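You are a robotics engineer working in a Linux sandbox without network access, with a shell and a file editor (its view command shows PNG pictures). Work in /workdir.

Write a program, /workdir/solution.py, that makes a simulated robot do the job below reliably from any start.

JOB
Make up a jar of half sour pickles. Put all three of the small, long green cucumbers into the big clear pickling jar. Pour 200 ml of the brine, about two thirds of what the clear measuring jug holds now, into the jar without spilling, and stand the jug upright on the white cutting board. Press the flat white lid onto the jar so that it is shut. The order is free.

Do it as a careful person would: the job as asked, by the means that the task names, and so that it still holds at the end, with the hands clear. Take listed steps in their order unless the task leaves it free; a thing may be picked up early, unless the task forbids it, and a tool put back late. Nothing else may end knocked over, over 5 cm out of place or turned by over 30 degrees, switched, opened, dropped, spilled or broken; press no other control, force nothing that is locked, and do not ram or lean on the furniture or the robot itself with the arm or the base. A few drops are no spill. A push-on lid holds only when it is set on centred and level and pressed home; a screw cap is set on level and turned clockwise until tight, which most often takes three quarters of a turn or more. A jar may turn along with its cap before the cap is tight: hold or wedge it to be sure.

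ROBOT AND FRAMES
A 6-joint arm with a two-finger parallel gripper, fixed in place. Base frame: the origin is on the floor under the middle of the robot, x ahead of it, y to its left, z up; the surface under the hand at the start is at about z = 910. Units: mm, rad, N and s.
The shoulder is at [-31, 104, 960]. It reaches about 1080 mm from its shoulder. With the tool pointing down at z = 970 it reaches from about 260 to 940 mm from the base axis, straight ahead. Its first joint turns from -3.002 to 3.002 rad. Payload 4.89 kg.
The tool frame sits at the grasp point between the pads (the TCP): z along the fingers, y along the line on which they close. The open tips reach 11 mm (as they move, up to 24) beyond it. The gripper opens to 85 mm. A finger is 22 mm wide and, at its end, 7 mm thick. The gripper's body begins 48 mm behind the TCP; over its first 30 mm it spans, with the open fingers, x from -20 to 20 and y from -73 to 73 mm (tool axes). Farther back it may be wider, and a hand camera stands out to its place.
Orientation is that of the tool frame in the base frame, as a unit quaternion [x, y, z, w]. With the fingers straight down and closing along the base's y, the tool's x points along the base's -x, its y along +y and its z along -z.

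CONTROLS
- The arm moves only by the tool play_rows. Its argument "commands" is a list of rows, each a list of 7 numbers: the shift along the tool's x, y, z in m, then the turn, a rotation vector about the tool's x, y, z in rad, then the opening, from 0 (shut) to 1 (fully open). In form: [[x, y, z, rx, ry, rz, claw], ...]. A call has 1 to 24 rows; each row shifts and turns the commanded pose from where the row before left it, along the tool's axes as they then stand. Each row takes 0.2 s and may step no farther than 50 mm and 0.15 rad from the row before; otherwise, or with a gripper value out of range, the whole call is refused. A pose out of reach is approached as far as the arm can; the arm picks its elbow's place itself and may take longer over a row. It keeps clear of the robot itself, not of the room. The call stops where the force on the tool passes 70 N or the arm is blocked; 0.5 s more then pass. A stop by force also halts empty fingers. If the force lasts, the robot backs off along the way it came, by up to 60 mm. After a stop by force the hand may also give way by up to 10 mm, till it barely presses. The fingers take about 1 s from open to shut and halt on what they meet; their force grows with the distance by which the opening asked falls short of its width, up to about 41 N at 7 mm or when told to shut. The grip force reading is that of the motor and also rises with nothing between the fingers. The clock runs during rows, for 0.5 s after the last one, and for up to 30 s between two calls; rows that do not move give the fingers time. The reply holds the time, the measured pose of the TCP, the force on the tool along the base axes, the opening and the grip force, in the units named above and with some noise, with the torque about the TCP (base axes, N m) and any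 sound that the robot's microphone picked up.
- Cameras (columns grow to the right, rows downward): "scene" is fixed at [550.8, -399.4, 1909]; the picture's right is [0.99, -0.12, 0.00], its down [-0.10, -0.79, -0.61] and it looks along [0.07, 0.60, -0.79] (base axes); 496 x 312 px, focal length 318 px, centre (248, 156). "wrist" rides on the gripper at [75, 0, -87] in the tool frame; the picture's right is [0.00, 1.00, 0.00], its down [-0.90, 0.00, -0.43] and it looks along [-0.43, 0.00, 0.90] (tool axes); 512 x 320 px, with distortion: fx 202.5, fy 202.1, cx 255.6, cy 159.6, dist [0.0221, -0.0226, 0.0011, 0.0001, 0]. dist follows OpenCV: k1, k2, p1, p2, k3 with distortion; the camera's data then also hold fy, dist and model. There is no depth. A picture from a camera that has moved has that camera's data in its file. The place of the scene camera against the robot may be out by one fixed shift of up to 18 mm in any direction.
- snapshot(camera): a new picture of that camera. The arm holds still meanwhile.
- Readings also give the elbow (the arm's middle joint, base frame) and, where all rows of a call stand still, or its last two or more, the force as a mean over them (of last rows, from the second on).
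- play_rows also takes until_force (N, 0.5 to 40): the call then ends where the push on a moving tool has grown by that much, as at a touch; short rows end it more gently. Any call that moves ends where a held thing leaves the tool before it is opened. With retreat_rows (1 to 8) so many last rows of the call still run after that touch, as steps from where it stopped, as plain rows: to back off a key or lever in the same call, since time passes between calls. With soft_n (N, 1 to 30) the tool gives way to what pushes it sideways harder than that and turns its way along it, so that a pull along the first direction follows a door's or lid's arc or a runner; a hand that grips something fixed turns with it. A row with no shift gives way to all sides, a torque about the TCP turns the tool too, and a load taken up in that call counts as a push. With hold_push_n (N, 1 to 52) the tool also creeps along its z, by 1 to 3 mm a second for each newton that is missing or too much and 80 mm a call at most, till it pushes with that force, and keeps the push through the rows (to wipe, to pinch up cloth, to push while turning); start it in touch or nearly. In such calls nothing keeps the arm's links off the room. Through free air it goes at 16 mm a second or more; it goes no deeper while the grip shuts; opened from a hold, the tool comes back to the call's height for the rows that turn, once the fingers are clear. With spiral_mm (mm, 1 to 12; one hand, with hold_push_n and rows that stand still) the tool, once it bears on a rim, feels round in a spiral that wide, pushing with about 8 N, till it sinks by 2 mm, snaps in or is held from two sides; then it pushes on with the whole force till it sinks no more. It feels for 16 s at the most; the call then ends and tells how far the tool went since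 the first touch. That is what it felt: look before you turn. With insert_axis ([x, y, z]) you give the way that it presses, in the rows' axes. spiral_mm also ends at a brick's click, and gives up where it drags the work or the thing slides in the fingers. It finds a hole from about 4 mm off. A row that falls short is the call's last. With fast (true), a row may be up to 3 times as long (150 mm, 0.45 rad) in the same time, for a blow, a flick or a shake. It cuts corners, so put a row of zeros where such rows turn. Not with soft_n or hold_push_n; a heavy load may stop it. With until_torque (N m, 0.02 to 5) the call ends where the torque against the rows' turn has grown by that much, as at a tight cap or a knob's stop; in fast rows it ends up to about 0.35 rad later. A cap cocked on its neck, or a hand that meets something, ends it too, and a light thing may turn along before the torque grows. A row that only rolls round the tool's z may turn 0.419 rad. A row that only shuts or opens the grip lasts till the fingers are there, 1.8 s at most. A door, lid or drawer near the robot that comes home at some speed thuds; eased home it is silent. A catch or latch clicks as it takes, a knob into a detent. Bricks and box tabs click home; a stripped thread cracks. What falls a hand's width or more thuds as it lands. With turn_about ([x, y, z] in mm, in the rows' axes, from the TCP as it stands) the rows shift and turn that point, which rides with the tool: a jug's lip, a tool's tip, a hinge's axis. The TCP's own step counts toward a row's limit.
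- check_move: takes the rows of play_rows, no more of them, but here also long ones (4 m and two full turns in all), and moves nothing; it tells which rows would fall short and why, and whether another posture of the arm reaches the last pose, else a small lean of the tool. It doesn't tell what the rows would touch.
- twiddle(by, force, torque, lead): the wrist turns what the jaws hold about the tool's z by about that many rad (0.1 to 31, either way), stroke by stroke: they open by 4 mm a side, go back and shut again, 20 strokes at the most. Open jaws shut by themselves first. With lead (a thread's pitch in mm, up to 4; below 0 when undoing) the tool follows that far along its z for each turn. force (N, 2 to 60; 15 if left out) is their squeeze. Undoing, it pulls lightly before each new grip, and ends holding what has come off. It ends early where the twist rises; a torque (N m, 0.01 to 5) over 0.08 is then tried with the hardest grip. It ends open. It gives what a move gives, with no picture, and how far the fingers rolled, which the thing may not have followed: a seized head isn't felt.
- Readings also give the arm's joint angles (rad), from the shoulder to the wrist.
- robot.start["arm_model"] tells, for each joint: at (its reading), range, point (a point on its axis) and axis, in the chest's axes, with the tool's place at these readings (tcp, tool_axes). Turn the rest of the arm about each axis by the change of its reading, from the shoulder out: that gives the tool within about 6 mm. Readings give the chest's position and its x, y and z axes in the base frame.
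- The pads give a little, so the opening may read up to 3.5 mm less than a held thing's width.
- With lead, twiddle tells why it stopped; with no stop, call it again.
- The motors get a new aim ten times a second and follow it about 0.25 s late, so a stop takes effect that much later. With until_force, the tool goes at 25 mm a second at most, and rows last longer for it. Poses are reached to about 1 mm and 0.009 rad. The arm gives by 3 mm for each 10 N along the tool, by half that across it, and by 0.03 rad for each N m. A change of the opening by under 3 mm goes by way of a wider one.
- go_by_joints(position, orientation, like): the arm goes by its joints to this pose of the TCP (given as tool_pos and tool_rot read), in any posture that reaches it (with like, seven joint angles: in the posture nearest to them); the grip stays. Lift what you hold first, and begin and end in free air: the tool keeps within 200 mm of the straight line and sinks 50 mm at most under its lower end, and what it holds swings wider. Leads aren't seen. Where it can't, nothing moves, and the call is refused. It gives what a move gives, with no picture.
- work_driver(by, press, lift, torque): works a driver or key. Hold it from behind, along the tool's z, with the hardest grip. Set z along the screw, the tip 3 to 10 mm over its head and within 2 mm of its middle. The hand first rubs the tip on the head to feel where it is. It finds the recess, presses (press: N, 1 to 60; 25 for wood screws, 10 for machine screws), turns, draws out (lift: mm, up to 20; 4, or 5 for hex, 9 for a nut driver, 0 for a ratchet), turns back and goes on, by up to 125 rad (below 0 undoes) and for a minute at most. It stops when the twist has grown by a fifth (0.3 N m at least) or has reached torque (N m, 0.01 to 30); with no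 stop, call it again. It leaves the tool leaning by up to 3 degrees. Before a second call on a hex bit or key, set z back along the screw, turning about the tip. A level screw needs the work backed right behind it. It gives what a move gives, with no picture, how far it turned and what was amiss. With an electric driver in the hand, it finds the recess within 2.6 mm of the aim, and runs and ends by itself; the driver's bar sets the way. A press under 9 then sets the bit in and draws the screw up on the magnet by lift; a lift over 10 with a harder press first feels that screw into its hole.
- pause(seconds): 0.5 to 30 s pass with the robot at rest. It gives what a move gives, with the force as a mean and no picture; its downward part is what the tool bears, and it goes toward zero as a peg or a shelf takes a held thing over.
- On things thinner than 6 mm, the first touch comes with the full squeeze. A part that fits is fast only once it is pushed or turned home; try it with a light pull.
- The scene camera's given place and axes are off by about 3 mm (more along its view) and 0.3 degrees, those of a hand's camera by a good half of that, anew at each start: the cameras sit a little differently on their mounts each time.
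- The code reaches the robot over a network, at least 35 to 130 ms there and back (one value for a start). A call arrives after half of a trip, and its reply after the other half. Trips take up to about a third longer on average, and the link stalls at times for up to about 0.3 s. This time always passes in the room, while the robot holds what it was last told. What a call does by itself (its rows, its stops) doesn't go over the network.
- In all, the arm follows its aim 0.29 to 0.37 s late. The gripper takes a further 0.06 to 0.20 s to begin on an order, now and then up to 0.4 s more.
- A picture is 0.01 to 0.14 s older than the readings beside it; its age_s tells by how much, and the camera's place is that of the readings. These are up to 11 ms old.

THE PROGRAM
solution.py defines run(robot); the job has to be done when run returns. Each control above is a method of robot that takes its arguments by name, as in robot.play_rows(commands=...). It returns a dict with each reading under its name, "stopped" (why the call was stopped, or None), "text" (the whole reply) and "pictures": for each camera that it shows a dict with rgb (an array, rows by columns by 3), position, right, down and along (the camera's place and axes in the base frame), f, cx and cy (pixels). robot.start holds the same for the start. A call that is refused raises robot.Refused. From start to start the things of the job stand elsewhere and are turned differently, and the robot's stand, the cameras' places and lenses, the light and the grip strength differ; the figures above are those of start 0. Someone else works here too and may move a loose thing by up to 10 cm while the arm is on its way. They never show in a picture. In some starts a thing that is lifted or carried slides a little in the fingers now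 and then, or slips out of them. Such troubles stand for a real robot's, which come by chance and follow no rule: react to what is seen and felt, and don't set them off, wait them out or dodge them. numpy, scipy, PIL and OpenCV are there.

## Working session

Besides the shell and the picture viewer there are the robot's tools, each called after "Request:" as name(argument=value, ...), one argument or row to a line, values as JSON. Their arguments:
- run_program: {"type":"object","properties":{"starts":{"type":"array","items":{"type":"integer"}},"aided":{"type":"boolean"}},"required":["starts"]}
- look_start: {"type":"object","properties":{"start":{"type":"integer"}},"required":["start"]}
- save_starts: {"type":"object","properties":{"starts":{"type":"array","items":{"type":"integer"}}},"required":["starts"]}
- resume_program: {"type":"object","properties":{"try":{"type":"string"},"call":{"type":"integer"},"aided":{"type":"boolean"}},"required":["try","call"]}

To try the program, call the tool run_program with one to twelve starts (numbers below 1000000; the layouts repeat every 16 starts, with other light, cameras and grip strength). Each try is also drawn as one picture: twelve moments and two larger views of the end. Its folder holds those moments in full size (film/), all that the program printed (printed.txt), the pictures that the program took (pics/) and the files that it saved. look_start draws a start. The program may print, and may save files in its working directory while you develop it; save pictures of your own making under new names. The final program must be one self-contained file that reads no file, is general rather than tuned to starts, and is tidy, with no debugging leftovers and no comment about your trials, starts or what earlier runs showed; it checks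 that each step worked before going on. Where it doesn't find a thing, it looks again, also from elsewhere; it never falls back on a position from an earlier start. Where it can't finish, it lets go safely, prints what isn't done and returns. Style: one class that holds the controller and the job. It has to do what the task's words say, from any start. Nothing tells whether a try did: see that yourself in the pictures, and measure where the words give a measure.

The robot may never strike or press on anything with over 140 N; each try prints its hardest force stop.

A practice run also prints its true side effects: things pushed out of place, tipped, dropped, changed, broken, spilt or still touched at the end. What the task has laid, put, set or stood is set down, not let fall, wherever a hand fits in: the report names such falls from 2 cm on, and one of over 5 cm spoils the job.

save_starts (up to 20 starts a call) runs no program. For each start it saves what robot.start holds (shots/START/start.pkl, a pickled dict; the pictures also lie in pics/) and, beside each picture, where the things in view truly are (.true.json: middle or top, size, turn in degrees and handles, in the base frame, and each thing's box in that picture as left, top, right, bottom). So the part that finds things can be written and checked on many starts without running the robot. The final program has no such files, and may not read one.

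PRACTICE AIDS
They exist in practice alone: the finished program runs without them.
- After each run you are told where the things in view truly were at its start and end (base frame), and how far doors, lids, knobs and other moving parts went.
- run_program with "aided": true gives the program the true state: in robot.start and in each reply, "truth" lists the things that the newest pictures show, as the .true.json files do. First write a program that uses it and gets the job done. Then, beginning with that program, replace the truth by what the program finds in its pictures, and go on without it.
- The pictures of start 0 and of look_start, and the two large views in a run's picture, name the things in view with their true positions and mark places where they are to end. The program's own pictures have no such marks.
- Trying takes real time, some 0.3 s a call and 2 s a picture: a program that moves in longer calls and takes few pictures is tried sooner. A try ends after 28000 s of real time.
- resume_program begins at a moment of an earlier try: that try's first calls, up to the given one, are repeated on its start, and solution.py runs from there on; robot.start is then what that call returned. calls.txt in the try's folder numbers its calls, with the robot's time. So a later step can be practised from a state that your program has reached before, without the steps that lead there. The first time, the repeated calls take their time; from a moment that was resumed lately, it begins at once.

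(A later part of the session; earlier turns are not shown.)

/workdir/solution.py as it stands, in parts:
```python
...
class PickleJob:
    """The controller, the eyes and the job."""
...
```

```bash
cd /workdir && cat src/15_see.py src/20_look.py
```

```text
    # ------------------------------------------------------------------ reading pictures

    def camera(self, picture):
        """The camera's place and its axes (as columns) for a picture, with the error of its mount taken out."""
        axes = np.column_stack([picture["right"], picture["down"], picture["along"]])
        return picture["position"] + axes @ self.mount[:3], axes @ Rotation.from_rotvec(self.mount[3:]).as_matrix()

    def project(self, picture, points):
        """The columns and rows at which a picture shows these points; -9 for those out of its view."""
        eye, axes = self.camera(picture)
        x, y, depth = np.moveaxis((points - eye) @ axes, -1, 0)
        x, y = x / np.maximum(depth, 1e-3), y / np.maximum(depth, 1e-3)
        square = np.minimum(x * x + y * y, 9)
        k1, k2, p1, p2, k3 = picture["dist"]
        scale = 1 + square * (k1 + square * (k2 + square * k3))
        column = picture["cx"] + picture["f"] * (x * scale + 2 * p1 * x * y + p2 * (square + 2 * x * x))
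        row = picture["cy"] + picture["fy"] * (y * scale + 2 * p2 * x * y + p1 * (square + 2 * y * y))
        return [np.where((square < 2.6) & (depth > 1), pixel, -9).astype(np.float32) for pixel in (column, row)]

    def develop(self, picture):
        """Adds a picture's lightness, paleness and greenness, as logarithms and blank where the hand is."""
        colour = np.log(picture["rgb"].astype(np.float32) + 6)
        rows, columns = np.indices(colour.shape[:2])
        right, down = (columns - picture["cx"]) / picture["f"], (rows - picture["cy"]) / picture["fy"]
        tip = 26 - 0.15 * self.width
        for face in (-13, 0, 14):
            depth = (CAMERA_AT[0] - face) / np.maximum(np.sin(CAMERA_LEAN) + down * np.cos(CAMERA_LEAN), 1e-3)
            z = CAMERA_AT[2] + depth * (np.cos(CAMERA_LEAN) - down * np.sin(CAMERA_LEAN))
            beside = np.abs(depth * right) - self.width / 2
            colour[(z < -46) | ((z < tip) & (beside > -3) & (beside < 12 + 0.42 * (tip - z)))] = np.nan
        red, green, blue = np.moveaxis(colour - np.nanmedian(colour, axis=(0, 1)), -1, 0)
        return dict(picture, light=(red + green + blue) / 3, pale=blue - red, green=colour[..., 1] - colour[..., 0])

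    def sample(self, picture, layer, points):
        """What a layer of a picture shows at an array (n, m, 3) of points; nan where it shows nothing."""
        return cv2.remap(picture[layer], *self.project(picture, points), cv2.INTER_LINEAR, borderValue=np.nan)

    @staticmethod
    def grid(middle, half, step):
        """A level square of points about middle; x grows with the columns and y with the rows."""
        ticks = step * np.arange(-(half // step), half // step + 1)
        return middle + np.stack([*np.meshgrid(ticks, ticks), np.zeros((len(ticks),) * 2)], axis=-1)

    @staticmethod
    def match(layer, kernel):
        """The kernel's response at each place of a layer, in which blanks count as nothing."""
        return cv2.filter2D(np.nan_to_num(layer).astype(np.float32), -1, kernel.astype(np.float32),
                            borderType=cv2.BORDER_CONSTANT)

    def contrast(self, pictures, layer, outline, *profiles):
        """How well the pictures show all of these profiles (weights by distance outward) across an outline.

        outline gives, for the camera's place, points along the outline and their outward normals.
        """
        profiles, steps = [np.array(list(profile.items()), float).T for profile in profiles], []
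        for picture in pictures:
            points, normals = outline(picture["position"])
            steps.append(np.min([weights @ self.sample(picture, layer, points + offsets[:, None, None] * normals)
                                 for offsets, weights in profiles], axis=0))
        seen = np.isfinite(steps).sum()
        return float(np.nansum(np.tanh(np.array(steps) / 0.6)) / max(seen, 0.7 * len(points)))

    @staticmethod
    def climb(score, start, steps):
        """The place near start where a score is highest, and that score."""
        simplex = np.vstack([np.zeros(len(start)), np.eye(len(start))])
        best = optimize.minimize(lambda x: -score(start + x * steps), simplex[0], method="Nelder-Mead",
                                 options={"initial_simplex": simplex, "xatol": 0.03, "fatol": 1.0})
        return start + best.x * steps, -float(best.fun)

    def calibrate(self, pictures, middle):
        """Finds the error of the camera's mount: all pictures have to agree on the grain of the counter."""
        points = self.grid(at_height(middle, COUNTER_Z), 330, 1.5)
        views = []
        for picture in pictures:
            light = self.sample(picture, "light", points)
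            grain = light - cv2.GaussianBlur(light, (15, 15), 4)
            views.append((picture, np.uint8(np.clip(128 + 200 * np.nan_to_num(grain), 0, 255)), np.isfinite(grain)))

        def effect(picture, spots):
            eye, axes = self.camera(picture)
            rays = spots - eye
            shifts = np.array([0 * rays + axis for axis in axes.T] + [np.cross(axis, rays) for axis in axes.T])
            return (shifts - rays * shifts[..., 2:] / rays[:, 2:])[..., :2].reshape(6, -1).T

        effects, misses = [np.zeros((0, 6))], [np.zeros(0)]
        for (a, grain_a, seen_a), (b, grain_b, seen_b) in itertools.combinations(views, 2):
            both = cv2.erode(np.uint8(seen_a & seen_b), np.ones((25, 25)))
            marks = cv2.goodFeaturesToTrack(grain_a, 150, 0.02, 14, mask=both)
            if marks is not None:
                moved, found, unlike = cv2.calcOpticalFlowPyrLK(grain_a, grain_b, marks, None, maxLevel=2)
                good = (found[:, 0] > 0) & (unlike[:, 0] < 16)
                spots = points[0, 0] + 1.5 * np.pad(marks[good, 0], ((0, 0), (0, 1)))
                effects.append(effect(a, spots) - effect(b, spots))
                misses.append(1.5 * (moved - marks)[good].ravel())
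        usual = np.array([2.0, 2.0, 2.0, 0.003, 0.003, 0.003])
        effects, misses = np.vstack(effects) * usual, np.concatenate(misses)
        error = np.zeros(6)
        for tolerance in np.geomspace(5, 0.4, 12):
            weights = 1 / (1 + ((effects @ error - misses) / tolerance) ** 2) ** 2
            pull = effects.T * weights @ misses - self.mount / usual
            error = np.linalg.solve(effects.T * weights @ effects + np.eye(6), pull)
        self.mount = self.mount + error * usual

    def spot_board(self, pictures):
        """The middle of the pale rectangle of the cutting board, the angle of its length, and how plain it is."""
        points = self.grid(np.array([500.0, 300.0, BOARD_Z]), 800, 8)
        pale = np.fmin.reduce([self.sample(picture, "pale", points) for picture in pictures])
        pale = np.clip(pale, 0, 0.3) - 0.15
        near, found = self.grid(np.zeros(3), 300, 8), []
        for angle in np.arange(0, np.pi, 0.05):
            beyond = np.maximum(np.abs(near @ heading(angle)) - BOARD_SIZE[0] / 2,
                                np.abs(near @ heading(angle + np.pi / 2)) - BOARD_SIZE[1] / 2)
            fit = self.match(pale, 1.0 * ((beyond < 0) & (beyond > -60)) - 1.5 * ((beyond > 0) & (beyond < 30)))
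            found.append((fit.max(), *points.reshape(-1, 3)[fit.argmax(), :2], angle))

        def edges(place):
            normals = np.repeat([heading(place[2] + k * np.pi / 2) for k in range(4)], 40, axis=0)
            sizes = np.repeat([BOARD_SIZE, BOARD_SIZE[::-1]] * 2, 40, axis=0)
            across = np.tile(np.linspace(-0.42, 0.42, 40), 4)[:, None] * np.cross(UP, normals)
            points = at_height(place, BOARD_Z) + normals * sizes[:, :1] / 2 + across * sizes[:, 1:]
            return self.contrast(pictures, "pale", lambda eye: (points, normals), {-6: 0.5, -2: 0.5, 2: -0.5, 6: -0.5})

        place, score = self.climb(edges, np.array(max(found)[1:]), np.array([6, 6, 0.025]))
        return at_height(place, BOARD_Z), place[2], score

    def peaks(self, fit, points, count):
        """The best few places of a map, each well apart from the others."""
        places = []
        for _ in range(count):
            places.append(points.reshape(-1, 3)[fit.argmax()])
            fit = np.where(np.linalg.norm(points - places[-1], axis=-1) < 30, -np.inf, fit)
        return places

    def rings(self, pictures, middle, reach, radius, band, count):
        """The places, within reach of middle, where the pictures best show a dark level ring."""
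        points, near = self.grid(middle, reach + radius + 8, 2), self.grid(np.zeros(3), radius + 8, 2)
        ring = np.clip((band - np.abs(np.linalg.norm(near, axis=-1) - radius)) / 2 + 0.5, 0, 1)
        ring, angle = ring / ring.sum(), 2 * np.arctan2(near[..., 1], near[..., 0])
        fit = cover = 0
        for picture in pictures:
            light = cv2.GaussianBlur(self.sample(picture, "light", points), (5, 5), 0.7)
            xx, yy, xy = [cv2.Sobel(light, -1, *order, ksize=3) for order in ((2, 0), (0, 2), (1, 1))]
            strength = np.hypot(xx - yy, 2 * xy)
            if np.isfinite(strength).any():
                weight = (xx + yy > 0) / (strength + np.nanmedian(strength) + 1e-6)
                fit += self.match((xx - yy) * weight, ring * np.cos(angle))
                fit += self.match(2 * xy * weight, ring * np.sin(angle))
                cover += self.match(np.isfinite(strength), ring)
        within = np.linalg.norm(points - middle, axis=-1) <= reach
        return self.peaks(np.where(within, fit / np.sqrt(np.maximum(cover, 1)), -np.inf), points, count)

    def spot_jar(self, pictures, near, reach):
        """Likely places of the jar, best first, with their scores: its near lip is a dark crescent."""
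        rim = COUNTER_Z + JAR_HEIGHT

        def lip(place):
            def outline(eye):
                outward = heading(bearing(eye[:2] - place) + np.linspace(-1.35, 1.35, 50))
                across = 2.6 * outward - 2.5 * UP
                return at_height(place, rim) + JAR_MOUTH * outward + across, across
            dark = {-0.5: -0.5, 0.5: -0.5}
            return self.contrast(pictures, "light", outline, {-1.9: 0.5, -1.4: 0.5, **dark}, {1.9: 0.5, 1.4: 0.5, **dark})

        found = [self.climb(lip, place[:2], np.array([2.0, 2.0]))
                 for place in self.rings(pictures, at_height(near, rim), reach, JAR_MOUTH + 2, 4, 5)]
        return sorted([(score, at_height(place, COUNTER_Z)) for place, score in found], key=lambda f: -f[0])

    def spot_jug(self, pictures, near, reach):
        """Likely places and spout angles of the jug, best first, with their scores: its rim is a dark line."""
        angles = compass(120)
        radii = JUG_RIM + (JUG_SPOUT - JUG_RIM) / (1 + (angles / 0.29) ** 2) ** 1.3 * np.exp(-(angles / 0.6) ** 4)
        top = near[2] + JUG_HEIGHT

        def rim(place):
            normals = heading(place[2] + angles)
            points = at_height(place, top) + radii[:, None] * normals
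            return max(self.contrast([picture], "light", lambda eye: (points, normals), {-3.5: 1, 0: -1}, {3.5: 1, 0: -1})
                       for picture in pictures)

        found = []
        for place in self.rings(pictures, at_height(near, top), reach, JUG_RIM, 2, 5):
            place = self.climb(lambda xy: sum(rim([*xy, a]) for a in (0, 2, 4)), place[:2], np.array([1.5, 1.5]))[0]
            start = max(([*place, angle] for angle in angles[::2]), key=rim)
            place, score = self.climb(rim, np.array(start), np.array([1, 1, 0.04]))
            found.append((score * (apart(place, self.jar) > 60), at_height(place, near[2]), wrap(place[2])))
        return sorted(found, key=lambda f: -f[0])

    def spot_lid(self, pictures, near, reach):
        """Likely places of the lid, a pale disc with its foot as high as near, best first, with their scores."""
        points = self.grid(near + LID_HEIGHT * UP, reach + 90, 4)
        radius = np.linalg.norm(self.grid(np.zeros(3), 84, 4), axis=-1)
        pale = np.clip(np.fmin.reduce([self.sample(picture, "pale", points) for picture in pictures]), 0, 0.3) - 0.15
        fit = self.match(pale, 1.0 * (radius < LID_RADIUS) - 1.5 * (np.abs(radius - LID_RADIUS - 11) < 9))
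        normals = heading(compass(90))

        def edge(place):
            def outline(eye):
                foot = at_height(place, near[2]) + LID_RADIUS * normals
                return foot + np.outer(((eye - foot) * normals).sum(axis=1) < 0, (LID_HEIGHT - 1) * UP), normals
            return self.contrast(pictures, "pale", outline, {-4: 0.5, -1.5: 0.5, 1.5: -0.5, 4: -0.5})

        fit[np.linalg.norm((points - near)[..., :2], axis=-1) > reach] = -np.inf
        found = [self.climb(edge, place[:2], np.array([3.0, 3.0])) for place in self.peaks(fit, points, 3)]
        return sorted([(score, at_height(place, near[2])) for place, score in found], key=lambda f: -f[0])

    def surface(self, place):
        """The height of the board or the counter at a place."""
        offset = at_height(place, BOARD_Z) - self.board
        on_board = abs(offset @ self.along) < BOARD_SIZE[0] / 2 and abs(offset @ self.into) < BOARD_SIZE[1] / 2
        return BOARD_Z if on_board else COUNTER_Z

    def spot_cucumbers(self, picture, near, reach):
        """The middles and angles of the long, dark green things that lie about near."""
        points = self.grid(at_height(near, self.surface(near) + CUCUMBER_RADIUS), reach + 50, 1.5)
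        green = cv2.GaussianBlur(self.sample(picture, "green", points), (5, 5), 1) - self.white
        light = self.sample(picture, "light", points)
        dark = light < np.percentile(np.nan_to_num(light), 90) - 0.35
        blobs = ndimage.binary_fill_holes(ndimage.binary_closing((green > 0.04) & dark, iterations=2))
        labels, count = ndimage.label(ndimage.binary_opening(blobs, iterations=4))
        found = []
        for blob in [labels == label for label in range(1, count + 1)]:
            spreads, axes = np.linalg.eigh(np.cov(points[blob][:, :2].T))
            width, length = np.sqrt(spreads * 13.5)
            middle = points[blob].mean(axis=0)
            whole = np.isfinite(green[ndimage.binary_dilation(blob, iterations=2)]).all()
            shaped = 55 < length < 125 and 18 < width < 50 and length > 1.6 * width
            if whole and shaped and green[blob].mean() > 0.08 and apart(middle, near) < reach:
                found.append((middle, bearing(axes[:, 1])))
        return found

    def spot_edge(self, picture, near):
        """The point of the counter's front edge before near, where the grain ends, and how plain that is."""
        guess = at_height(near + self.into * (FRONT - (near - self.board) @ self.into), COUNTER_Z)
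        depths, sides = np.arange(-40, 40, 0.5), np.arange(-110.0, 110.0)
        light = self.sample(picture, "light", guess + depths[:, None, None] * self.into + sides[:, None] * self.along)
        grain = np.log(np.ma.median(np.ma.masked_invalid(np.abs(light[:, 3:] - light[:, :-3])), axis=1) + 0.01)
        steps = np.nan_to_num(np.convolve(grain.filled(np.nan), np.repeat([1, -1], 12) / 12, "valid"))
        return guess + (depths[11 + steps.argmax()] - 1) * self.into, float(steps.max())

    def spot_held_lid(self, picture, middle, normal):
        """The middle and the upward normal, in the tool frame, of a lid that was pinched as given, and a score."""
        eye, axes = self.camera(picture)
        ring = LID_RADIUS * np.column_stack([np.cos(compass(48)), 0 * compass(48), np.sin(compass(48))])
        rims = np.vstack([ring + [0, sign * LID_HEIGHT / 2, 0] for sign in (-1, 1)])
        pinch = middle - [0, 0, LID_RADIUS]

        def moved(slip, points):
            return pinch + [*slip[:2], 0] @ np.eye(3)[[0, 2, 1]] + (points - pinch) @ turn(slip[2:], 1.0).T

        def outline(slip):
            seen = (self.pos + moved(np.insert(slip, 3, 0), middle + rims) @ self.rot.T - eye) @ axes
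            hull = cv2.convexHull(np.float32(150 * seen[:, :2] / seen[:, 2:]))[:, 0].astype(float)
            sides = np.roll(hull, -1, axis=0) - hull
            points = np.pad(hull + sides / 2, ((0, 0), (0, 1)), constant_values=150)
            normals = unit(np.column_stack([sides[:, 1], -sides[:, 0], np.zeros(len(hull))]))
            return self.contrast([picture], "pale", lambda _: (eye + points @ axes.T, normals @ axes.T),
                                 {-2.5: 0.5, -1: 0.5, 1: -0.5, 2.5: -0.5}) - 1e-4 * np.sum(slip[:2] ** 2)

        starts = [np.array([0, 0, tip * normal[1], 0]) for tip in np.arange(-0.08, 0.55, 0.03)]
        slip, score = self.climb(outline, max(starts, key=outline), np.array([3, 3, 0.02, 0.04]))
        slip = np.insert(slip, 3, 0)
        return moved(slip, middle), turn(slip[2:], 1.0) @ normal, score

    # ------------------------------------------------------------------ looking

    def picture(self):
        """A picture of the hand's camera, once the arm has settled."""
        self.note(self.robot.pause(seconds=0.6))
        return self.develop(self.robot.snapshot(camera="wrist")["pictures"]["wrist"])

    @staticmethod
    def aimed(eye, point, top):
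        """The tool's pose with the camera at eye, and point clear above the fingers in its picture."""
        frame = tool_axes(point - eye, np.cross(point - eye, top))
        rot = frame @ turn(np.array([0, 1, 0]), CAMERA_LEAN - 0.25)
        return eye - rot @ CAMERA_AT, rot

    def look_at(self, point, distance, others=(), lean=0.0, top=None):
        """A picture of a point from about this far and this lean off the upright, unlike the other pictures."""
        leans, sides, tops = np.array(list(itertools.product(lean + 0.17 * np.arange(6), compass(12), compass(12)))).T
        sights = UP * np.cos(leans)[:, None] + heading(sides) * np.sin(leans)[:, None]
        for far in (distance, distance + 100, distance + 200):
            joints = self.joints_for(*self.aimed(point + far * sights, point, heading(tops)))
            cost = leans + 0.15 * np.linalg.norm(joints - self.joints, axis=1) + 5.0 * (joints[:, 4] < 0.4)
            for other in others:
                cost += 2.0 * (sights @ unit(other["position"] - point) > np.cos(0.3))
            if top is not None:
                cost += 0.6 * np.abs(wrap(tops - top))
            for index in np.argsort(cost)[:np.isfinite(cost).sum()]:
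                if self.clearance(joints[index], spare=40)[0] > 30:
                    self.travel(joints[index])
                    return self.picture()
        raise RuntimeError("there is no place to look from")

    def spot_on_counter(self, along, into, z=COUNTER_Z):
        return at_height(self.board + along * self.along + into * self.into, z)

    def find_board(self):
        """Looks over the counter from high above its front, till the cutting board shows how the kitchen lies."""
        pictures = []
        for angles in ((1.05, 0.65, 0.25), (0.85, 1.3, 0.45, -0.1)):
            for angle in angles:
                eye = at_height(SHOULDER + 480 * heading(angle), 1400)
                point = at_height(SHOULDER + 720 * heading(angle), COUNTER_Z)
                self.travel(self.joints_for(*self.aimed(eye, point, -heading(angle))))
                pictures.append(self.picture())
            if self.place_board(pictures):
                return pictures
        raise RuntimeError("the cutting board is not to be seen")

    def place_board(self, pictures):
        board, angle, score = self.spot_board(pictures)
        if score > BOARD_SEEN:
            self.board, self.along = board, heading(angle) * np.sign(np.cross(UP, heading(angle)) @ board)
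            self.into = np.cross(UP, self.along)
            greens = [self.sample(picture, "green", self.grid(board, 100, 10)) for picture in pictures]
            self.white = float(np.nanmedian(greens))
        return score > BOARD_SEEN

    def survey(self):
        """Pictures of the free part of the counter, with the camera turned differently for each."""
        pictures = []
        for k, (along, into) in enumerate(((350, -230), (350, 0), (620, 0), (650, -180), (520, -280))):
            point = self.spot_on_counter(along, into, 980) + [*self.random.normal(0, 15, 2), 0]
            pictures.append(self.look_at(point, 370, top=2.4 * k + 1))
        return pictures

    def find(self, name, spot, least, places, height, lean=0.0):
        """What a close look shows of a thing. It tries the given places first, then the whole counter."""
        if self.held is None:
            self.set_width(OPENING)
        for _ in range(3):
            for place in places:
                pictures = []
                for _ in range(3):
                    place = at_height(place, self.surface(place))
                    pictures.append(self.look_at(place + height * UP, 240, pictures, lean))
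                    score, *found = spot(pictures[-1:], place, 150)[0]
                    if score > least and apart(found[0], place) < 45:
                        self.unsure = False
                        return found
                    place = found[0] if score > 0.8 * least else place
            self.unsure = True
            places = [found[1] for found in spot(self.survey(), self.spot_on_counter(480, -100), 450)[:3]]
        raise RuntimeError(f"the {name} is not to be seen")

    def find_jar(self):
        self.jar, = self.find("jar", self.spot_jar, JAR_SEEN, [self.jar], JAR_HEIGHT, lean=0.65)

    def find_jug(self):
        self.jug, self.spout = self.find("jug", self.spot_jug, JUG_SEEN, [self.jug], JUG_HEIGHT)

    def find_lid(self):
        self.lid, = self.find("lid", self.spot_lid, LID_SEEN, [self.lid], LID_HEIGHT)

    def sees_jar(self, picture):
        """Whether a picture shows the jar; if so, its place is taken from it."""
        score, place = self.spot_jar([picture], self.jar, 130)[0]
        if score > JAR_SEEN:
            self.jar = place
        return score > JAR_SEEN

    def get_bearings(self):
        """Finds the board, the error of the camera's mount, the jar, the jug and roughly the lid."""
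        overview = self.find_board()
        pictures = overview + self.survey()
        middle = self.spot_on_counter(480, -100)
        self.calibrate(pictures, middle)
        self.place_board(overview)
        self.jar = self.spot_jar(pictures, middle, 420)[0][1]
        self.jug, self.spout = self.spot_jug(pictures, middle, 420)[0][1:]
        self.lid = self.spot_lid(pictures, middle, 450)[0][1]
        self.find_jug()
        self.find_jar()
```

```bash
cd /workdir && cat src/30_cucumbers.py src/40_jug.py
```

```text
    # ------------------------------------------------------------------ the cucumbers

    def find_cucumbers(self):
        """The cucumbers outside the jar: on the board, or else wherever one has rolled to."""
        self.set_width(OPENING)
        for along, into in ((0, 0), (-90, -40), (130, 20), (380, -30), (100, -270), (400, -280), (650, -120)):
            point = self.spot_on_counter(along, into, BOARD_Z)
            picture = self.look_at(point, 380, top=bearing(-self.into))
            self.cucumbers = [(middle, angle) for middle, angle in self.spot_cucumbers(picture, point, 300)
                              if apart(middle, self.jar) > LID_RADIUS and (middle - self.board) @ self.into < 215]
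            if self.cucumbers:
                break
        return self.cucumbers

    def cucumber_grip(self, middle, angle):
        """The clearance and the pose for taking a cucumber, with the tool leaning along it if there is room."""
        grips = []
        for lean, end in itertools.product((0.6, 0.3, 0.0, -0.3, -0.5), (heading(angle), -heading(angle))):
            z = end * np.sin(lean) - UP * np.cos(lean)
            grip = middle - 14 * z, tool_axes(z, np.cross(z, end))
            room = self.room_along([shifted(grip, -80 * z), grip, shifted(grip, 70 * UP)], width=50)
            grips.append((min(room, 8) + 4 * lean - 0.1 * np.abs(self.joints_for(*grip) - self.joints).max(), room, grip))
        return max(grips, key=lambda grip: np.nan_to_num(grip[0], nan=-np.inf))[1:]

    def fetch_cucumber(self):
        """Takes the cucumber that lies most freely, squeezing no harder than it bears."""
        lying, choices = self.cucumbers, []
        for k, cucumber in enumerate(lying):
            self.cucumbers = lying[:k] + lying[k + 1:]
            choices.append((*self.cucumber_grip(*cucumber), cucumber, self.cucumbers))
        room, grip, (middle, angle), self.cucumbers = max(choices, key=lambda choice: choice[0])
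        if room < -3:
            raise RuntimeError("there is no room to take a cucumber")
        self.set_width(50)
        self.travel(self.joints_for(*shifted(grip, -80 * grip[1][:, 2])))
        seen = self.spot_cucumbers(self.picture(), middle, 20)
        if not seen:
            raise RuntimeError("the cucumber is no longer where it was")
        swing = turn(UP, wrap(2 * (seen[0][1] - angle)) / 2)
        grip = seen[0][0] + swing @ (grip[0] - middle), swing @ grip[1]
        self.move(shifted(grip, -40 * grip[1][:, 2]), exact=True)
        if self.move(grip, stride=6, touch=4) and np.linalg.norm(self.pos - grip[0]) > 6:
            raise RuntimeError("the fingers met something above the cucumber")
        asked = 34.0
        self.set_width(asked)
        while (force := self.reply["finger_force"]) < CUCUMBER_GRIP - 3:
            asked -= 3.2 if force < 2 else (CUCUMBER_GRIP - force) / 4
            if asked < 16:
                raise RuntimeError("the fingers found no cucumber")
            self.set_width(asked)
        length = grip[1].T @ heading(seen[0][1])
        self.take("cucumber", [[*(14 * UP + offset * length), CUCUMBER_RADIUS + 2] for offset in (-32, 0, 32)])
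        self.shift(70 * UP, stride=15)

    def drop_pose(self):
        """The pose in the jar's mouth at which to let a cucumber go, chosen so that the camera sees the jar on the way."""
        choices = []
        for lean, side in itertools.product((0.15, 0.3, 0.45, 0.6), heading(compass(16))):
            z = -side * np.sin(lean) - UP * np.cos(lean)
            pose = self.jar + (JAR_HEIGHT - 40 + 44 * lean) * UP - 14 * z, tool_axes(z, np.cross(z, side))
            above = shifted(pose, 100 * UP)
            if self.room_along([above, pose], ignore=("jar",)) > 20:
                choices.append((abs(lean - 0.45) + 0.1 * np.linalg.norm(self.joints_for(*above) - self.joints), pose))
        if not choices:
            raise RuntimeError("the jar's mouth is out of reach")
        return min(choices, key=lambda choice: choice[0])[1]

    def drop_cucumber(self):
        """Lets the cucumber go as deep in the jar's mouth as the hand fits."""
        for _ in range(4):
            pose, aimed_at = self.drop_pose(), self.jar
            self.travel(self.joints_for(*shifted(pose, 100 * UP)))
            if not self.sees_jar(self.picture()):
                self.find_jar()
            elif apart(self.jar, aimed_at) < 12:
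                break
        else:
            raise RuntimeError("the jar is not plainly seen")
        pose = shifted(pose, self.jar - aimed_at)
        self.move(shifted(pose, 85 * UP), exact=True)
        if self.move(pose, stride=6, touch=2.5):
            self.shift(6 * UP)
        if self.pos[2] > pose[0][2] + 22 or not self.holding():
            self.move(shifted(pose, 100 * UP))
            raise RuntimeError("the cucumber did not go into the jar's mouth")
        self.release(self.width + 9)
        self.weigh(1)
        self.move(shifted(pose, 100 * UP), stride=15)
        self.inside += 1

    def put_in_cucumbers(self):
        while self.inside < CUCUMBERS and self.find_cucumbers():
            self.fetch_cucumber()
            self.drop_cucumber()
        self.cucumbers = []

    # ------------------------------------------------------------------ the jug

    @staticmethod
    def handle_grips():
        """Poses, in the jug's own frame (x to the spout), that pinch the handle from the side."""
        for pitch, side, camera in itertools.product((0.45, 0.3, 0.55), (1, -1), (-1, 1)):
            z = np.array([0, side * np.cos(pitch), -np.sin(pitch)])
            yield JUG_HANDLE - 10 * z, tool_axes(z, np.cross(z, camera * UP))

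    @staticmethod
    def rim_grips():
        """Poses, in the jug's own frame, that pinch its wall from above, away from spout and handle."""
        angles = (1.6, -1.6, 2.1, -2.1, 1.1, -1.1, 2.6, -2.6)
        for lean, out, side in itertools.product((0, 0.3, -0.3, 0.55, -0.55), heading(np.array(angles)), (1, -1)):
            z = np.cross(UP, out) * np.sin(lean) - (UP + 0.04 * out) * np.cos(lean)
            yield (JUG_RIM - 2) * out + (JUG_HEIGHT - 15) * UP - 6 * z, tool_axes(z, side * out)

    @staticmethod
    def jug_balls(grip):
        """Balls in the tool frame that cover the jug."""
        balls = [[0, 0, 72, 56], [56, 0, 130, 17], [-85, 0, 42, 17], [-85, 0, 105, 17]]
        balls += [[*(radius * side[:2]), z, 25] for radius, z in ((29, 25), (38, 122)) for side in heading(compass(7))]
        balls = np.array(balls, float)
        return np.column_stack([(balls[:, :3] - grip[0]) @ grip[1], balls[:, 3]])

    @staticmethod
    def holding_jug(grip, place, spout):
        """The tool's pose for the jug upright at this place."""
        return place + turn(UP, spout) @ grip[0], turn(UP, spout) @ grip[1]

    def room_at_jug(self, grip, place, spout, back):
        """The clearance of the open hand on its way from so far back to a grip on the jug, and a little up."""
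        pose = self.holding_jug(grip, place, spout)
        poses = [shifted(pose, -back * pose[1][:, 2]), pose, shifted(pose, 45 * UP)]
        return self.room_along(poses, width=JUG_OPENING, load=np.zeros((0, 4)), ignore=("jug",))

    def pouring(self, grip, spout, degrees):
        """The tool's pose for the jug tipped this far, its lip as close over the jar's mouth as its body allows."""
        lip = self.jar + UP * (JAR_HEIGHT + np.interp(degrees, (0, 30, 55, 65, 75), (170, 115, 50, 30, 22)))
        lip -= heading(spout) * np.interp(degrees, (0, 30, 55, 65), (60, 45, 25, 15))
        axes = turn(UP, spout) @ turn(np.array([0, 1, 0]), np.radians(degrees))
        return lip + axes @ (grip[0] - [JUG_SPOUT, 0, JUG_HEIGHT]), axes @ grip[1]

    def pouring_side(self, grip, start, joints):
        """The spout's angle for a pour that the arm can make and get to from start, or None."""
        how = {"width": 10, "load": self.jug_balls(grip)}
        now, choices = bearing(start[1] @ grip[1][0]), []
        for spout in compass(30):
            poses = [self.pouring(grip, spout, degrees) for degrees in (0, 30, 55, 65, 82)]
            along = self.track(poses)
            room = -np.inf if along is None else self.clearance(along, ignore=("jar", "jug"), **how).min()
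            if room > 15 and np.abs(np.sin(along[:, 4])).min() > 0.25:
                choices.append((abs(wrap(spout - now)) - min(room, 50) / 30, spout, poses[0]))
        for _, spout, pose in sorted(choices, key=lambda choice: choice[0])[:6]:
            if self.level_way(start, joints, pose, tries=25, ignore=("jug",), **how):
                return spout
        return None

    def can_bring(self, grip, start, joints, place, spout):
        """Whether the arm can take the jug from start to just above a place."""
        above = self.holding_jug(grip, place + 45 * UP, spout)
        return bool(self.level_way(start, joints, above, tries=15, width=10, load=self.jug_balls(grip), ignore=("jug",)))

    def standing_place(self, grip, start, joints):
        """A place well within the board and the spout's angle for it, that the arm can get to from start; or None."""
        now, choices = bearing(start[1] @ grip[1][0]), []
        for along, into, spout in itertools.product((-10, -70, 50), (-20, -50, 30), compass(18)):
            place = self.spot_on_counter(along, into, BOARD_Z)
            if self.room_at_jug(grip, place, spout, 90) > 12:
                choices.append((abs(wrap(spout - now)) + apart(place, self.board) / 60, place, spout))
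        for _, place, spout in sorted(choices, key=lambda choice: choice[0])[:10]:
            if self.can_bring(grip, start, joints, place, spout):
                return place, spout
        return None

    def workable_grip(self, place, spout, margin):
        """A grip on the handle by which the jug can be taken from this place, poured and set on the board; or None."""
        choices = [(rank // 4 * 15 - min(room, 40), grip) for rank, grip in enumerate(self.handle_grips())
                   if (room := self.room_at_jug(grip, place, spout, 80)) > margin]
        for _, grip in sorted(choices, key=lambda choice: choice[0]):
            start = self.holding_jug(grip, place + 45 * UP, spout)
            if self.poured < BRINE_ML - BRINE_SLACK:
                side = self.pouring_side(grip, start, self.joints_for(*start))
                start = None if side is None else self.pouring(grip, side, 0)
            if start is not None and self.standing_place(grip, start, self.joints_for(*start)):
                return grip
        return None

    def better_place(self):
        """A grip on the rim, and the place and spout angle to bring the jug to so that its handle can be taken."""
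        grips = [grip for grip in self.rim_grips() if self.room_at_jug(grip, self.jug, self.spout, 60) > 12]
        places = [self.spot_on_counter(*spot) for spot in itertools.product(range(290, 750, 75), range(-300, 80, 75))]
        places += [self.spot_on_counter(along, into, BOARD_Z) for along in (-40, 30, 100) for into in (-60, 0)]
        places = [place for place in [self.jug, *places] if self.gaps(place + 90 * UP, JUG_RIM, ("jug",)) > 25]
        goals = itertools.product(places, self.spout + compass(18))
        for place, spout in sorted(goals, key=lambda goal: apart(goal[0], self.jug) / 80 + abs(goal[1] - self.spout)):
            if all(self.room_at_jug(grip, place, spout, 80) < 25 for grip in self.handle_grips()):
                continue
            for grip in [grip for grip in grips if self.room_at_jug(grip, place, spout, 60) > 12][:3]:
                start = self.holding_jug(grip, self.jug + 45 * UP, self.spout)
                if self.can_bring(grip, start, self.joints_for(*start), place, spout):
                    if self.workable_grip(place, spout, 25):
                        return grip, place, spout
                    break
        raise RuntimeError("there is no room to take the jug")

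    def lift_jug(self, grip, back, thickness):
        """Goes to a grip on the jug from so far back, shuts the fingers on a part about this thick, and lifts."""
        pose = self.holding_jug(grip, self.jug, self.spout)
        self.set_width(JUG_OPENING)
        self.travel(self.joints_for(*shifted(pose, -back * pose[1][:, 2])))
        self.move(shifted(pose, -50 * pose[1][:, 2]), exact=True, stride=8)
        if self.move(pose, stride=4, touch=2.5) and np.linalg.norm(self.pos - pose[0]) > 7:
            raise RuntimeError("the fingers met something on their way to the jug")
        self.set_width(0)
        if not 0.5 * thickness < self.width < thickness + 6:
            raise RuntimeError("the fingers missed the jug")
        self.take("jug", self.jug_balls(grip))
        self.shift(45 * UP, stride=6)

    def set_jug_down(self, grip, place, spout, back):
        """Carries the jug to a place, lowers it till it stands, lets it go and draws the hand so far back."""
        pose = self.holding_jug(grip, place, spout)
        self.carry(shifted(pose, 45 * UP))
        self.move(shifted(pose, -6 * UP), stride=2.5, touch=5)
        if self.pos[2] > pose[0][2] + 20:
            self.shift(20 * UP)
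            raise RuntimeError("something is in the way under the jug")
        self.release(JUG_OPENING)
        self.jug, self.spout = place, spout
        self.shift(-back * self.rot[:, 2], stride=8)

    def fetch_jug(self):
        """Lifts the jug by its handle, and returns the grip. Where the handle is out of reach, it first moves the jug."""
        for _ in range(3):
            grip = self.workable_grip(self.jug, self.spout, 12)
            if grip is not None:
                self.lift_jug(grip, 80, JUG_BAR)
                return grip
            grip, place, spout = self.better_place()
            self.lift_jug(grip, 60, JUG_WALL)
            self.set_jug_down(grip, place, spout, 60)
            self.find_jug()
        raise RuntimeError("the jug's handle cannot be taken")

    def glance_at_jar(self, grip):
        """Makes sure where the jar is, by a look with the jug in the hand and only slightly tipped."""
        rim, choices = self.jar + JAR_HEIGHT * UP, []
        for side, aside, nod, lean in itertools.product(compass(18), (-0.4, 0, 0.4), (0, 0.25), (0.75, 0.9)):
            eye = rim + 300 * (UP * np.cos(lean) - heading(side) * np.sin(lean))
            rot = turn(UP, side + aside - bearing(grip[1][:, 2])) @ grip[1]
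            rot = turn(heading(side + aside + np.pi / 2), nod) @ rot
            sight = (rim - eye) @ rot @ turn(np.array([0, 1, 0]), -CAMERA_LEAN)
            pose = eye - rot @ CAMERA_AT, rot
            joints = self.joints_for(*pose)
            if -0.05 < sight[0] / sight[2] < 0.5 and np.isfinite(joints).all() and self.clearance(joints)[0] > 25:
                choices.append((np.linalg.norm(joints - self.joints) + 3 * nod + lean, pose))
        for _, pose in sorted(choices, key=lambda choice: choice[0])[:8]:
            if self.level_way(self.pose, self.joints, pose, tries=25):
                self.carry(pose)
                if self.sees_jar(self.picture()):
                    return
        raise RuntimeError("the jar is not plainly seen")

    def pour(self, grip):
        """Tips the jug over the jar little by little, till it is lighter by the brine that is wanted."""
        if self.full_weight is None:
            self.full_weight = self.weigh(30)
        self.glance_at_jar(grip)
        spout = self.pouring_side(grip, self.pose, self.joints)
        if spout is None:
            raise RuntimeError("there is no room to pour")
        self.carry(self.pouring(grip, spout, 0))
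        degrees = 54.0
        try:
            self.follow([self.pouring(grip, spout, step) for step in (30, degrees)], stride=10, swing=0.04)
            while self.poured < BRINE_ML - BRINE_SLACK:
                degrees += np.clip(0.75 * (BRINE_ML - self.poured) / ML_PER_DEGREE, 0.5, 4)
                if degrees > 88 or not self.holding():
                    raise RuntimeError("the brine does not run")
                self.move(self.pouring(grip, spout, degrees), swing=0.006)
                self.weigh(1.5)
                seconds = 3 if self.poured < 70 else 8 if self.poured < 125 else 20
                self.poured = (self.full_weight - self.weigh(seconds)) / NEWTON_PER_ML
        finally:
            self.follow([self.pouring(grip, spout, step) for step in (55, 30, 0) if step < degrees], 10, 0.04)

    def stand_jug(self, grip):
        found = self.standing_place(grip, self.pose, self.joints)
        if found is None:
            raise RuntimeError("there is no way to the board with the jug")
        self.set_jug_down(grip, *found, 90)

    def jug_on_board(self):
        """Looks at the jug, and tells whether all of its foot stands on the board."""
        self.find_jug()
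        return all(self.surface(self.jug + JUG_RIM * side) == BOARD_Z for side in heading(compass(12)))

    def pour_and_stand_jug(self):
        if self.poured < BRINE_ML - BRINE_SLACK:
            self.find_jar()
            self.find_jug()
            grip = self.fetch_jug()
            self.pour(grip)
            self.stand_jug(grip)
        for _ in range(3):
            if self.jug_on_board():
                return
            self.stand_jug(self.fetch_jug())
        raise RuntimeError("the jug does not stand on the board")
```

```bash
cd /workdir && cat src/50_lid.py src/60_job.py
```

```text
    # ------------------------------------------------------------------ the lid

    def find_edge(self):
        """The point of the counter's front edge before the lid."""
        pictures = []
        for _ in range(3):
            near = self.spot_on_counter((self.lid - self.board) @ self.along, FRONT + 40)
            pictures.append(self.look_at(near, 260, pictures))
            edge, plain = self.spot_edge(pictures[-1], near)
            if plain > 0.35:
                return edge
        raise RuntimeError("the counter's edge is not to be seen")

    def slide_lid(self, edge):
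        """Pushes the lid with both fingers till it juts out over the counter's edge."""
        choices = []
        for slant, side in itertools.product((0, -0.3, 0.3, -0.6, 0.6), (1, -1)):
            way = turn(UP, slant) @ -self.into
            goal = self.lid + way * ((self.lid - edge) @ self.into - 15) / np.cos(slant)
            rot = tool_axes(-UP, side * np.cross(UP, way))
            behind = self.lid - 80 * way + 19 * UP, rot
            poses = [shifted(behind, 70 * UP), behind, (goal - 62.8 * way + 19 * UP, rot)]
            swept = self.gaps(np.linspace(self.lid, goal, 12) + 65 * UP, LID_RADIUS, ignore=("lid",)).min()
            if swept > 0 and self.room_along(poses, width=70, ignore=("lid",)) > 2:
                choices.append((abs(slant) + 0.05 * np.linalg.norm(self.joints_for(*poses[0]) - self.joints), way, poses))
        if not choices:
            raise RuntimeError("there is no room to push the lid")
        _, way, (above, behind, end) = min(choices, key=lambda choice: choice[0])
        self.set_width(70)
        self.travel(self.joints_for(*above))
        if apart(self.spot_lid([self.picture()], self.lid, 120)[0][1], self.lid) < 6:
            self.move(shifted(behind, 25 * UP), exact=True)
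            if not self.move(behind, stride=5, touch=3):
                self.move(end, stride=5, touch=6)
                self.lid = at_height(self.pos + 62.8 * way, COUNTER_Z)
            self.shift(-8 * way)
            self.shift(70 * UP)

    @staticmethod
    def lid_balls(middle):
        """Balls in the tool frame that cover a lid held between the fingers."""
        return [[*(middle + 50 * np.array([np.cos(angle), 0, np.sin(angle)])), 14] for angle in compass(10)]

    def hooking(self, side, middle, normal, ahead, above):
        """The tool's pose for the lid leaning down to the jar's far side, its far end so much ahead and above."""
        forward = unit(np.array([0, 0, 1]) - normal * normal[2])
        lid_axes = np.column_stack([forward, np.cross(normal, forward), normal])
        rot = turn(UP, side) @ turn(np.array([0, 1, 0]), 0.22) @ lid_axes.T
        far = middle + JAR_BEAD * forward + (LID_HEIGHT / 2 - LID_PLATE + 2) * normal
        return self.jar + (JAR_HEIGHT + above) * UP + (JAR_BEAD + ahead) * heading(side) - rot @ far, rot

    def hooking_side(self, middle, normal, start, joints):
        """The angle along which the lid can be brought to the jar from start, or None."""
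        how = {"width": 18, "load": np.array(self.lid_balls(middle))}
        for side in sorted(compass(30), key=lambda side: abs(wrap(side - bearing(self.jar) + 0.1))):
            poses = [self.hooking(side, middle, normal, *step) for step in ((-70, 130), (8, 25), (8, 0), (-80, 0))]
            for hand in (1, -1):
                along = self.track(poses, self.joints_for(*poses[0], hand))
                if along is None or np.abs(np.sin(along[:, 4])).min() < 0.3:
                    continue
                if self.clearance(along, ignore=("jar", "lid"), **how).min() > 20:
                    way = self.level_way(start, joints, poses[0], tries=12, ignore=("lid",), **how)
                    if way and np.abs(self.track(way, joints)[-1] - along[0]).max() < 0.1:
                        return side
        return None

    def bring_lid_to_edge(self):
        """Slides the lid till enough of it juts out over the counter's edge to be pinched."""
        edge = self.find_edge()
        for _ in range(4):
            self.find_lid()
            if (self.lid - edge) @ self.into < 21:
                return
            self.slide_lid(edge)
        raise RuntimeError("the lid does not come to the counter's edge")

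    def lid_grip(self, facing):
        """The poses that pinch the lid and lift it, turned over if it lies on its back, and its normal in the hand."""
        rolls = (0,) if facing > 0 else (np.pi / 2, -np.pi / 2)
        for slant, up, roll in itertools.product((0.35, 0.2, 0.0, -0.2, -0.35, 0.5), (1, -1), rolls):
            way = turn(UP, slant) @ self.into
            rot, normal = tool_axes(way, up * UP), np.array([0.0, up * facing, 0.0])
            place = self.lid + LID_HEIGHT / 2 * UP - rot @ LID_PINCHED
            poses = [(place + shift, rot) for shift in (-60 * way, 0, 12 * UP)]
            poses += [(place + 110 * UP + 50 * self.into, rot @ turn(UP, k * roll)) for k in range(3)]
            along = self.track(poses)
            if along is not None and self.clearance(along, width=36, fingers=False, ignore=("lid",)).min() > 3:
                if self.hooking_side(LID_PINCHED, normal, poses[-1], along[-1]) is not None:
                    return poses, normal
        raise RuntimeError("there is no room to take the lid")

    def fetch_lid(self):
        """Pinches the lid where it juts out over the edge, and lifts it. Returns its upward normal in the hand."""
        self.find_lid()
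        facing = 1
        if self.lid_lifted:
            facing = 1 if self.touch_lid() > -4 else -1
            self.shift(70 * UP)
        self.bring_lid_to_edge()
        (before, pose, *lift), normal = self.lid_grip(facing)
        self.set_width(36)
        self.travel(self.joints_for(*before))
        self.move(shifted(pose, -40 * pose[1][:, 2]), exact=True)
        if self.move(pose, stride=5, touch=3) and np.linalg.norm(self.pos - pose[0]) > 3:
            raise RuntimeError("the fingers met something on their way to the lid")
        self.set_width(0)
        if not 9 < self.width < 15:
            raise RuntimeError("the fingers missed the lid")
        self.take("lid", self.lid_balls(LID_PINCHED))
        self.lid_lifted = True
        self.follow(lift, stride=10, swing=0.08)
        return normal

    def set_lid_on(self, upward):
        """Hooks the lid's far side over the jar's rim, draws it back till it is centred, and lets it down."""
        middle, normal = LID_PINCHED, upward
        for _ in range(4):
            side, aimed_at = self.hooking_side(middle, normal, self.pose, self.joints), self.jar
            if side is None:
                raise RuntimeError("there is no way to the jar with the lid")
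            self.carry(self.hooking(side, middle, normal, -70, 130))
            picture = self.picture()
            middle, normal, _ = self.spot_held_lid(picture, LID_PINCHED, upward)
            if not self.sees_jar(picture):
                raise RuntimeError("the jar is not plainly seen")
            if apart(self.jar, aimed_at) < 15:
                break
        self.move(self.hooking(side, middle, normal, 8, 40), exact=True, stride=15, swing=0.06)
        middle, normal, _ = self.spot_held_lid(self.picture(), LID_PINCHED, upward)
        self.move(self.hooking(side, middle, normal, 8, 18), exact=True, stride=10)
        touched = self.move(self.hooking(side, middle, normal, 8, -12), stride=2, touch=2)
        if not touched or not self.holding():
            self.shift(50 * UP)
            raise RuntimeError("the lid did not meet the jar's rim")
        self.shift(1.5 * UP)
        self.shift(-16 * heading(side), stride=1, touch=2)
        self.release(18)
        self.lid = self.jar + (JAR_HEIGHT + LID_PLATE - LID_HEIGHT) * UP
        self.shift(-42 * heading(side), stride=3)
        self.shift(-38 * heading(side) + 10 * UP)
        self.shift(110 * UP)

    def fingertips_at(self, point, way=None):
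        """The pose of the shut fingers, as upright as the reach allows, with their tips at a point."""
        for lean, swing in itertools.product((0.0, 0.2, 0.4, 0.6), (0, -0.5, 0.5, -1, 1)):
            side = heading(bearing(point) + swing)
            z = side * np.sin(lean) - UP * np.cos(lean)
            for y in [np.cross(UP, side)] if way is None else [way, -way]:
                pose = point - SHUT_TIPS * z + 11 * np.sin(lean) * UP, tool_axes(z, y)
                poses = [shifted(pose, 70 * UP), shifted(pose, -12 * UP)]
                if self.room_along(poses, width=0, fingers=False, ignore=("jar", "lid")) > 20:
                    return pose
        raise RuntimeError("the lid is out of reach")

    def touch_lid(self):
        """Lowers the shut fingertips onto the lid's middle. Returns how much higher it is than was thought."""
        pose = self.fingertips_at(self.lid + LID_HEIGHT * UP)
        self.set_width(0)
        self.travel(self.joints_for(*shifted(pose, 70 * UP)))
        if apart(self.spot_lid([self.picture()], self.lid, 120)[0][1], self.lid) > 10:
            raise RuntimeError("the lid is no longer where it was")
        self.move(shifted(pose, 20 * UP), exact=True)
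        self.move(shifted(pose, -11 * UP), stride=1.5, touch=2.5)
        return self.pos[2] - pose[0][2]

    def centre_lid(self):
        """Nudges a lid that lies askew on the jar to the middle, where it drops over the rim."""
        way = unit(at_height(self.jar - self.lid, 0))
        pose = self.fingertips_at(self.jar + (JAR_HEIGHT - 4) * UP - way * (LID_RADIUS + 7), way)
        outside = shifted(pose, -way * (apart(self.jar, self.lid) + 15))
        self.travel(self.joints_for(*shifted(outside, 70 * UP)))
        self.move(shifted(outside, 30 * UP), exact=True)
        if not self.move(outside, stride=4, touch=2):
            self.move(shifted(pose, 2 * way), stride=1.5, touch=2.5)
            self.shift(-10 * way)
        self.shift(70 * UP)

    def press_lid(self):
        """Presses on the lid's middle if it lies level on the rim, else centres it. Tells whether it is now shut."""
        height, touched_at = self.touch_lid(), self.pos[2]
        shut = False
        for force in (25, 40) if abs(height) < 3 else ():
            self.note(self.robot.play_rows(commands=[[0.0] * 7] * 10, hold_push_n=force,
                                           insert_axis=(-self.rot[2]).tolist()))
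            shut = "snap" in self.reply["text"] or height + self.pos[2] - touched_at < -1.5
            if shut:
                break
        self.shift(70 * UP, stride=15)
        if not shut:
            self.centre_lid()
        return shut

    def lid_on_jar(self):
        """Looks at the top of the jar, and tells whether the lid lies there."""
        self.set_width(OPENING)
        top, pictures = self.jar + (JAR_HEIGHT + LID_PLATE - LID_HEIGHT) * UP, []
        for _ in range(2):
            pictures.append(self.look_at(top + LID_HEIGHT * UP, 240, pictures))
            score, place = self.spot_lid(pictures[-1:], top, 130)[0]
            if score > LID_SEEN:
                self.lid = place
                return True
        return False

    def close_jar(self):
        if not (self.lid_lifted and self.lid_on_jar()):
            self.find_jar()
            self.set_lid_on(self.fetch_lid())
        for _ in range(5):
            if not self.lid_on_jar():
                raise RuntimeError("the lid is not on the jar")
            if self.press_lid():
                return
        raise RuntimeError("the lid does not snap shut")

    # ------------------------------------------------------------------ the job

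    def tell(self, trouble):
        print(f"Trouble at {self.reply['time']:.0f} s: {trouble}")

    def let_go(self):
        """Puts back what the hand holds, or else sets it down where it is, and draws the hand away."""
        self.weigh(1.5)
        if self.holding():
            try:
                self.carry(shifted(self.home, 45 * UP))
            except RuntimeError as trouble:
                self.tell(trouble)
            self.follow([(at_height(self.pos, self.home[0][2] - 5), self.rot)], stride=4, touch=4)
        self.release(max(self.width, min(self.width + 20, 50)))
        for away in (-70 * self.rot[:, 2], 70 * UP):
            along = self.track([self.pose, shifted(self.pose, away)], self.joints)
            if along is not None and np.diff(self.clearance(along[[0, -1]])) > 0:
                self.follow([shifted(self.pose, away)], stride=8, touch=6)
                break

    def attempt(self, step, tries):
        """Does a step; after a trouble it lets go and begins the step again. Tells whether it was done."""
        for _ in range(tries):
            try:
                step()
                return True
            except Exception as trouble:
                self.tell(trouble)
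            try:
                self.let_go()
            except Exception as trouble:
                self.tell(trouble)
        return False

    def run(self):
        steps = [("finding the things", self.get_bearings, 2),
                 ("putting the cucumbers into the jar", self.put_in_cucumbers, 8),
                 ("pouring the brine and standing the jug on the board", self.pour_and_stand_jug, 4),
                 ("pressing the lid onto the jar", self.close_jar, 6),
                 ("seeing that the jug still stands on the board", self.pour_and_stand_jug, 2)]
        for k, (_, step, tries) in enumerate(steps):
            if not self.attempt(step, tries):
                print("Not done: " + "; ".join(name for name, _, _ in steps[k:]))
                return
        print(f"{self.inside} cucumbers and about {self.poured:.0f} ml of brine went into the jar, and it is shut.")
        if self.inside < CUCUMBERS:
            print(f"Not done: {CUCUMBERS - self.inside} of the cucumbers could not be found.")
```

```bash
cd /workdir && cat > tail.py <<'EOF'


def run(robot):
    PickleJob(robot).run()
EOF
cat > mkfinal.sh <<'EOF'
#!/bin/bash
cat src/*.py tail.py > solution.py; python3 -m py_compile solution.py; awk 'length>120{print FILENAME": "FNR" "length}' src/*.py
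EOF
chmod +x mkfinal.sh; ./mkfinal.sh; cp -r src old/src_c; wc -l solution.py
```

```text
src/10_motion.py: 143 121
src/15_see.py: 164 122
src/15_see.py: 179 122
src/30_cucumbers.py: 23 122
src/30_cucumbers.py: 57 123
src/40_jug.py: 63 121
src/40_jug.py: 135 122
src/50_lid.py: 26 122
1322 solution.py
```

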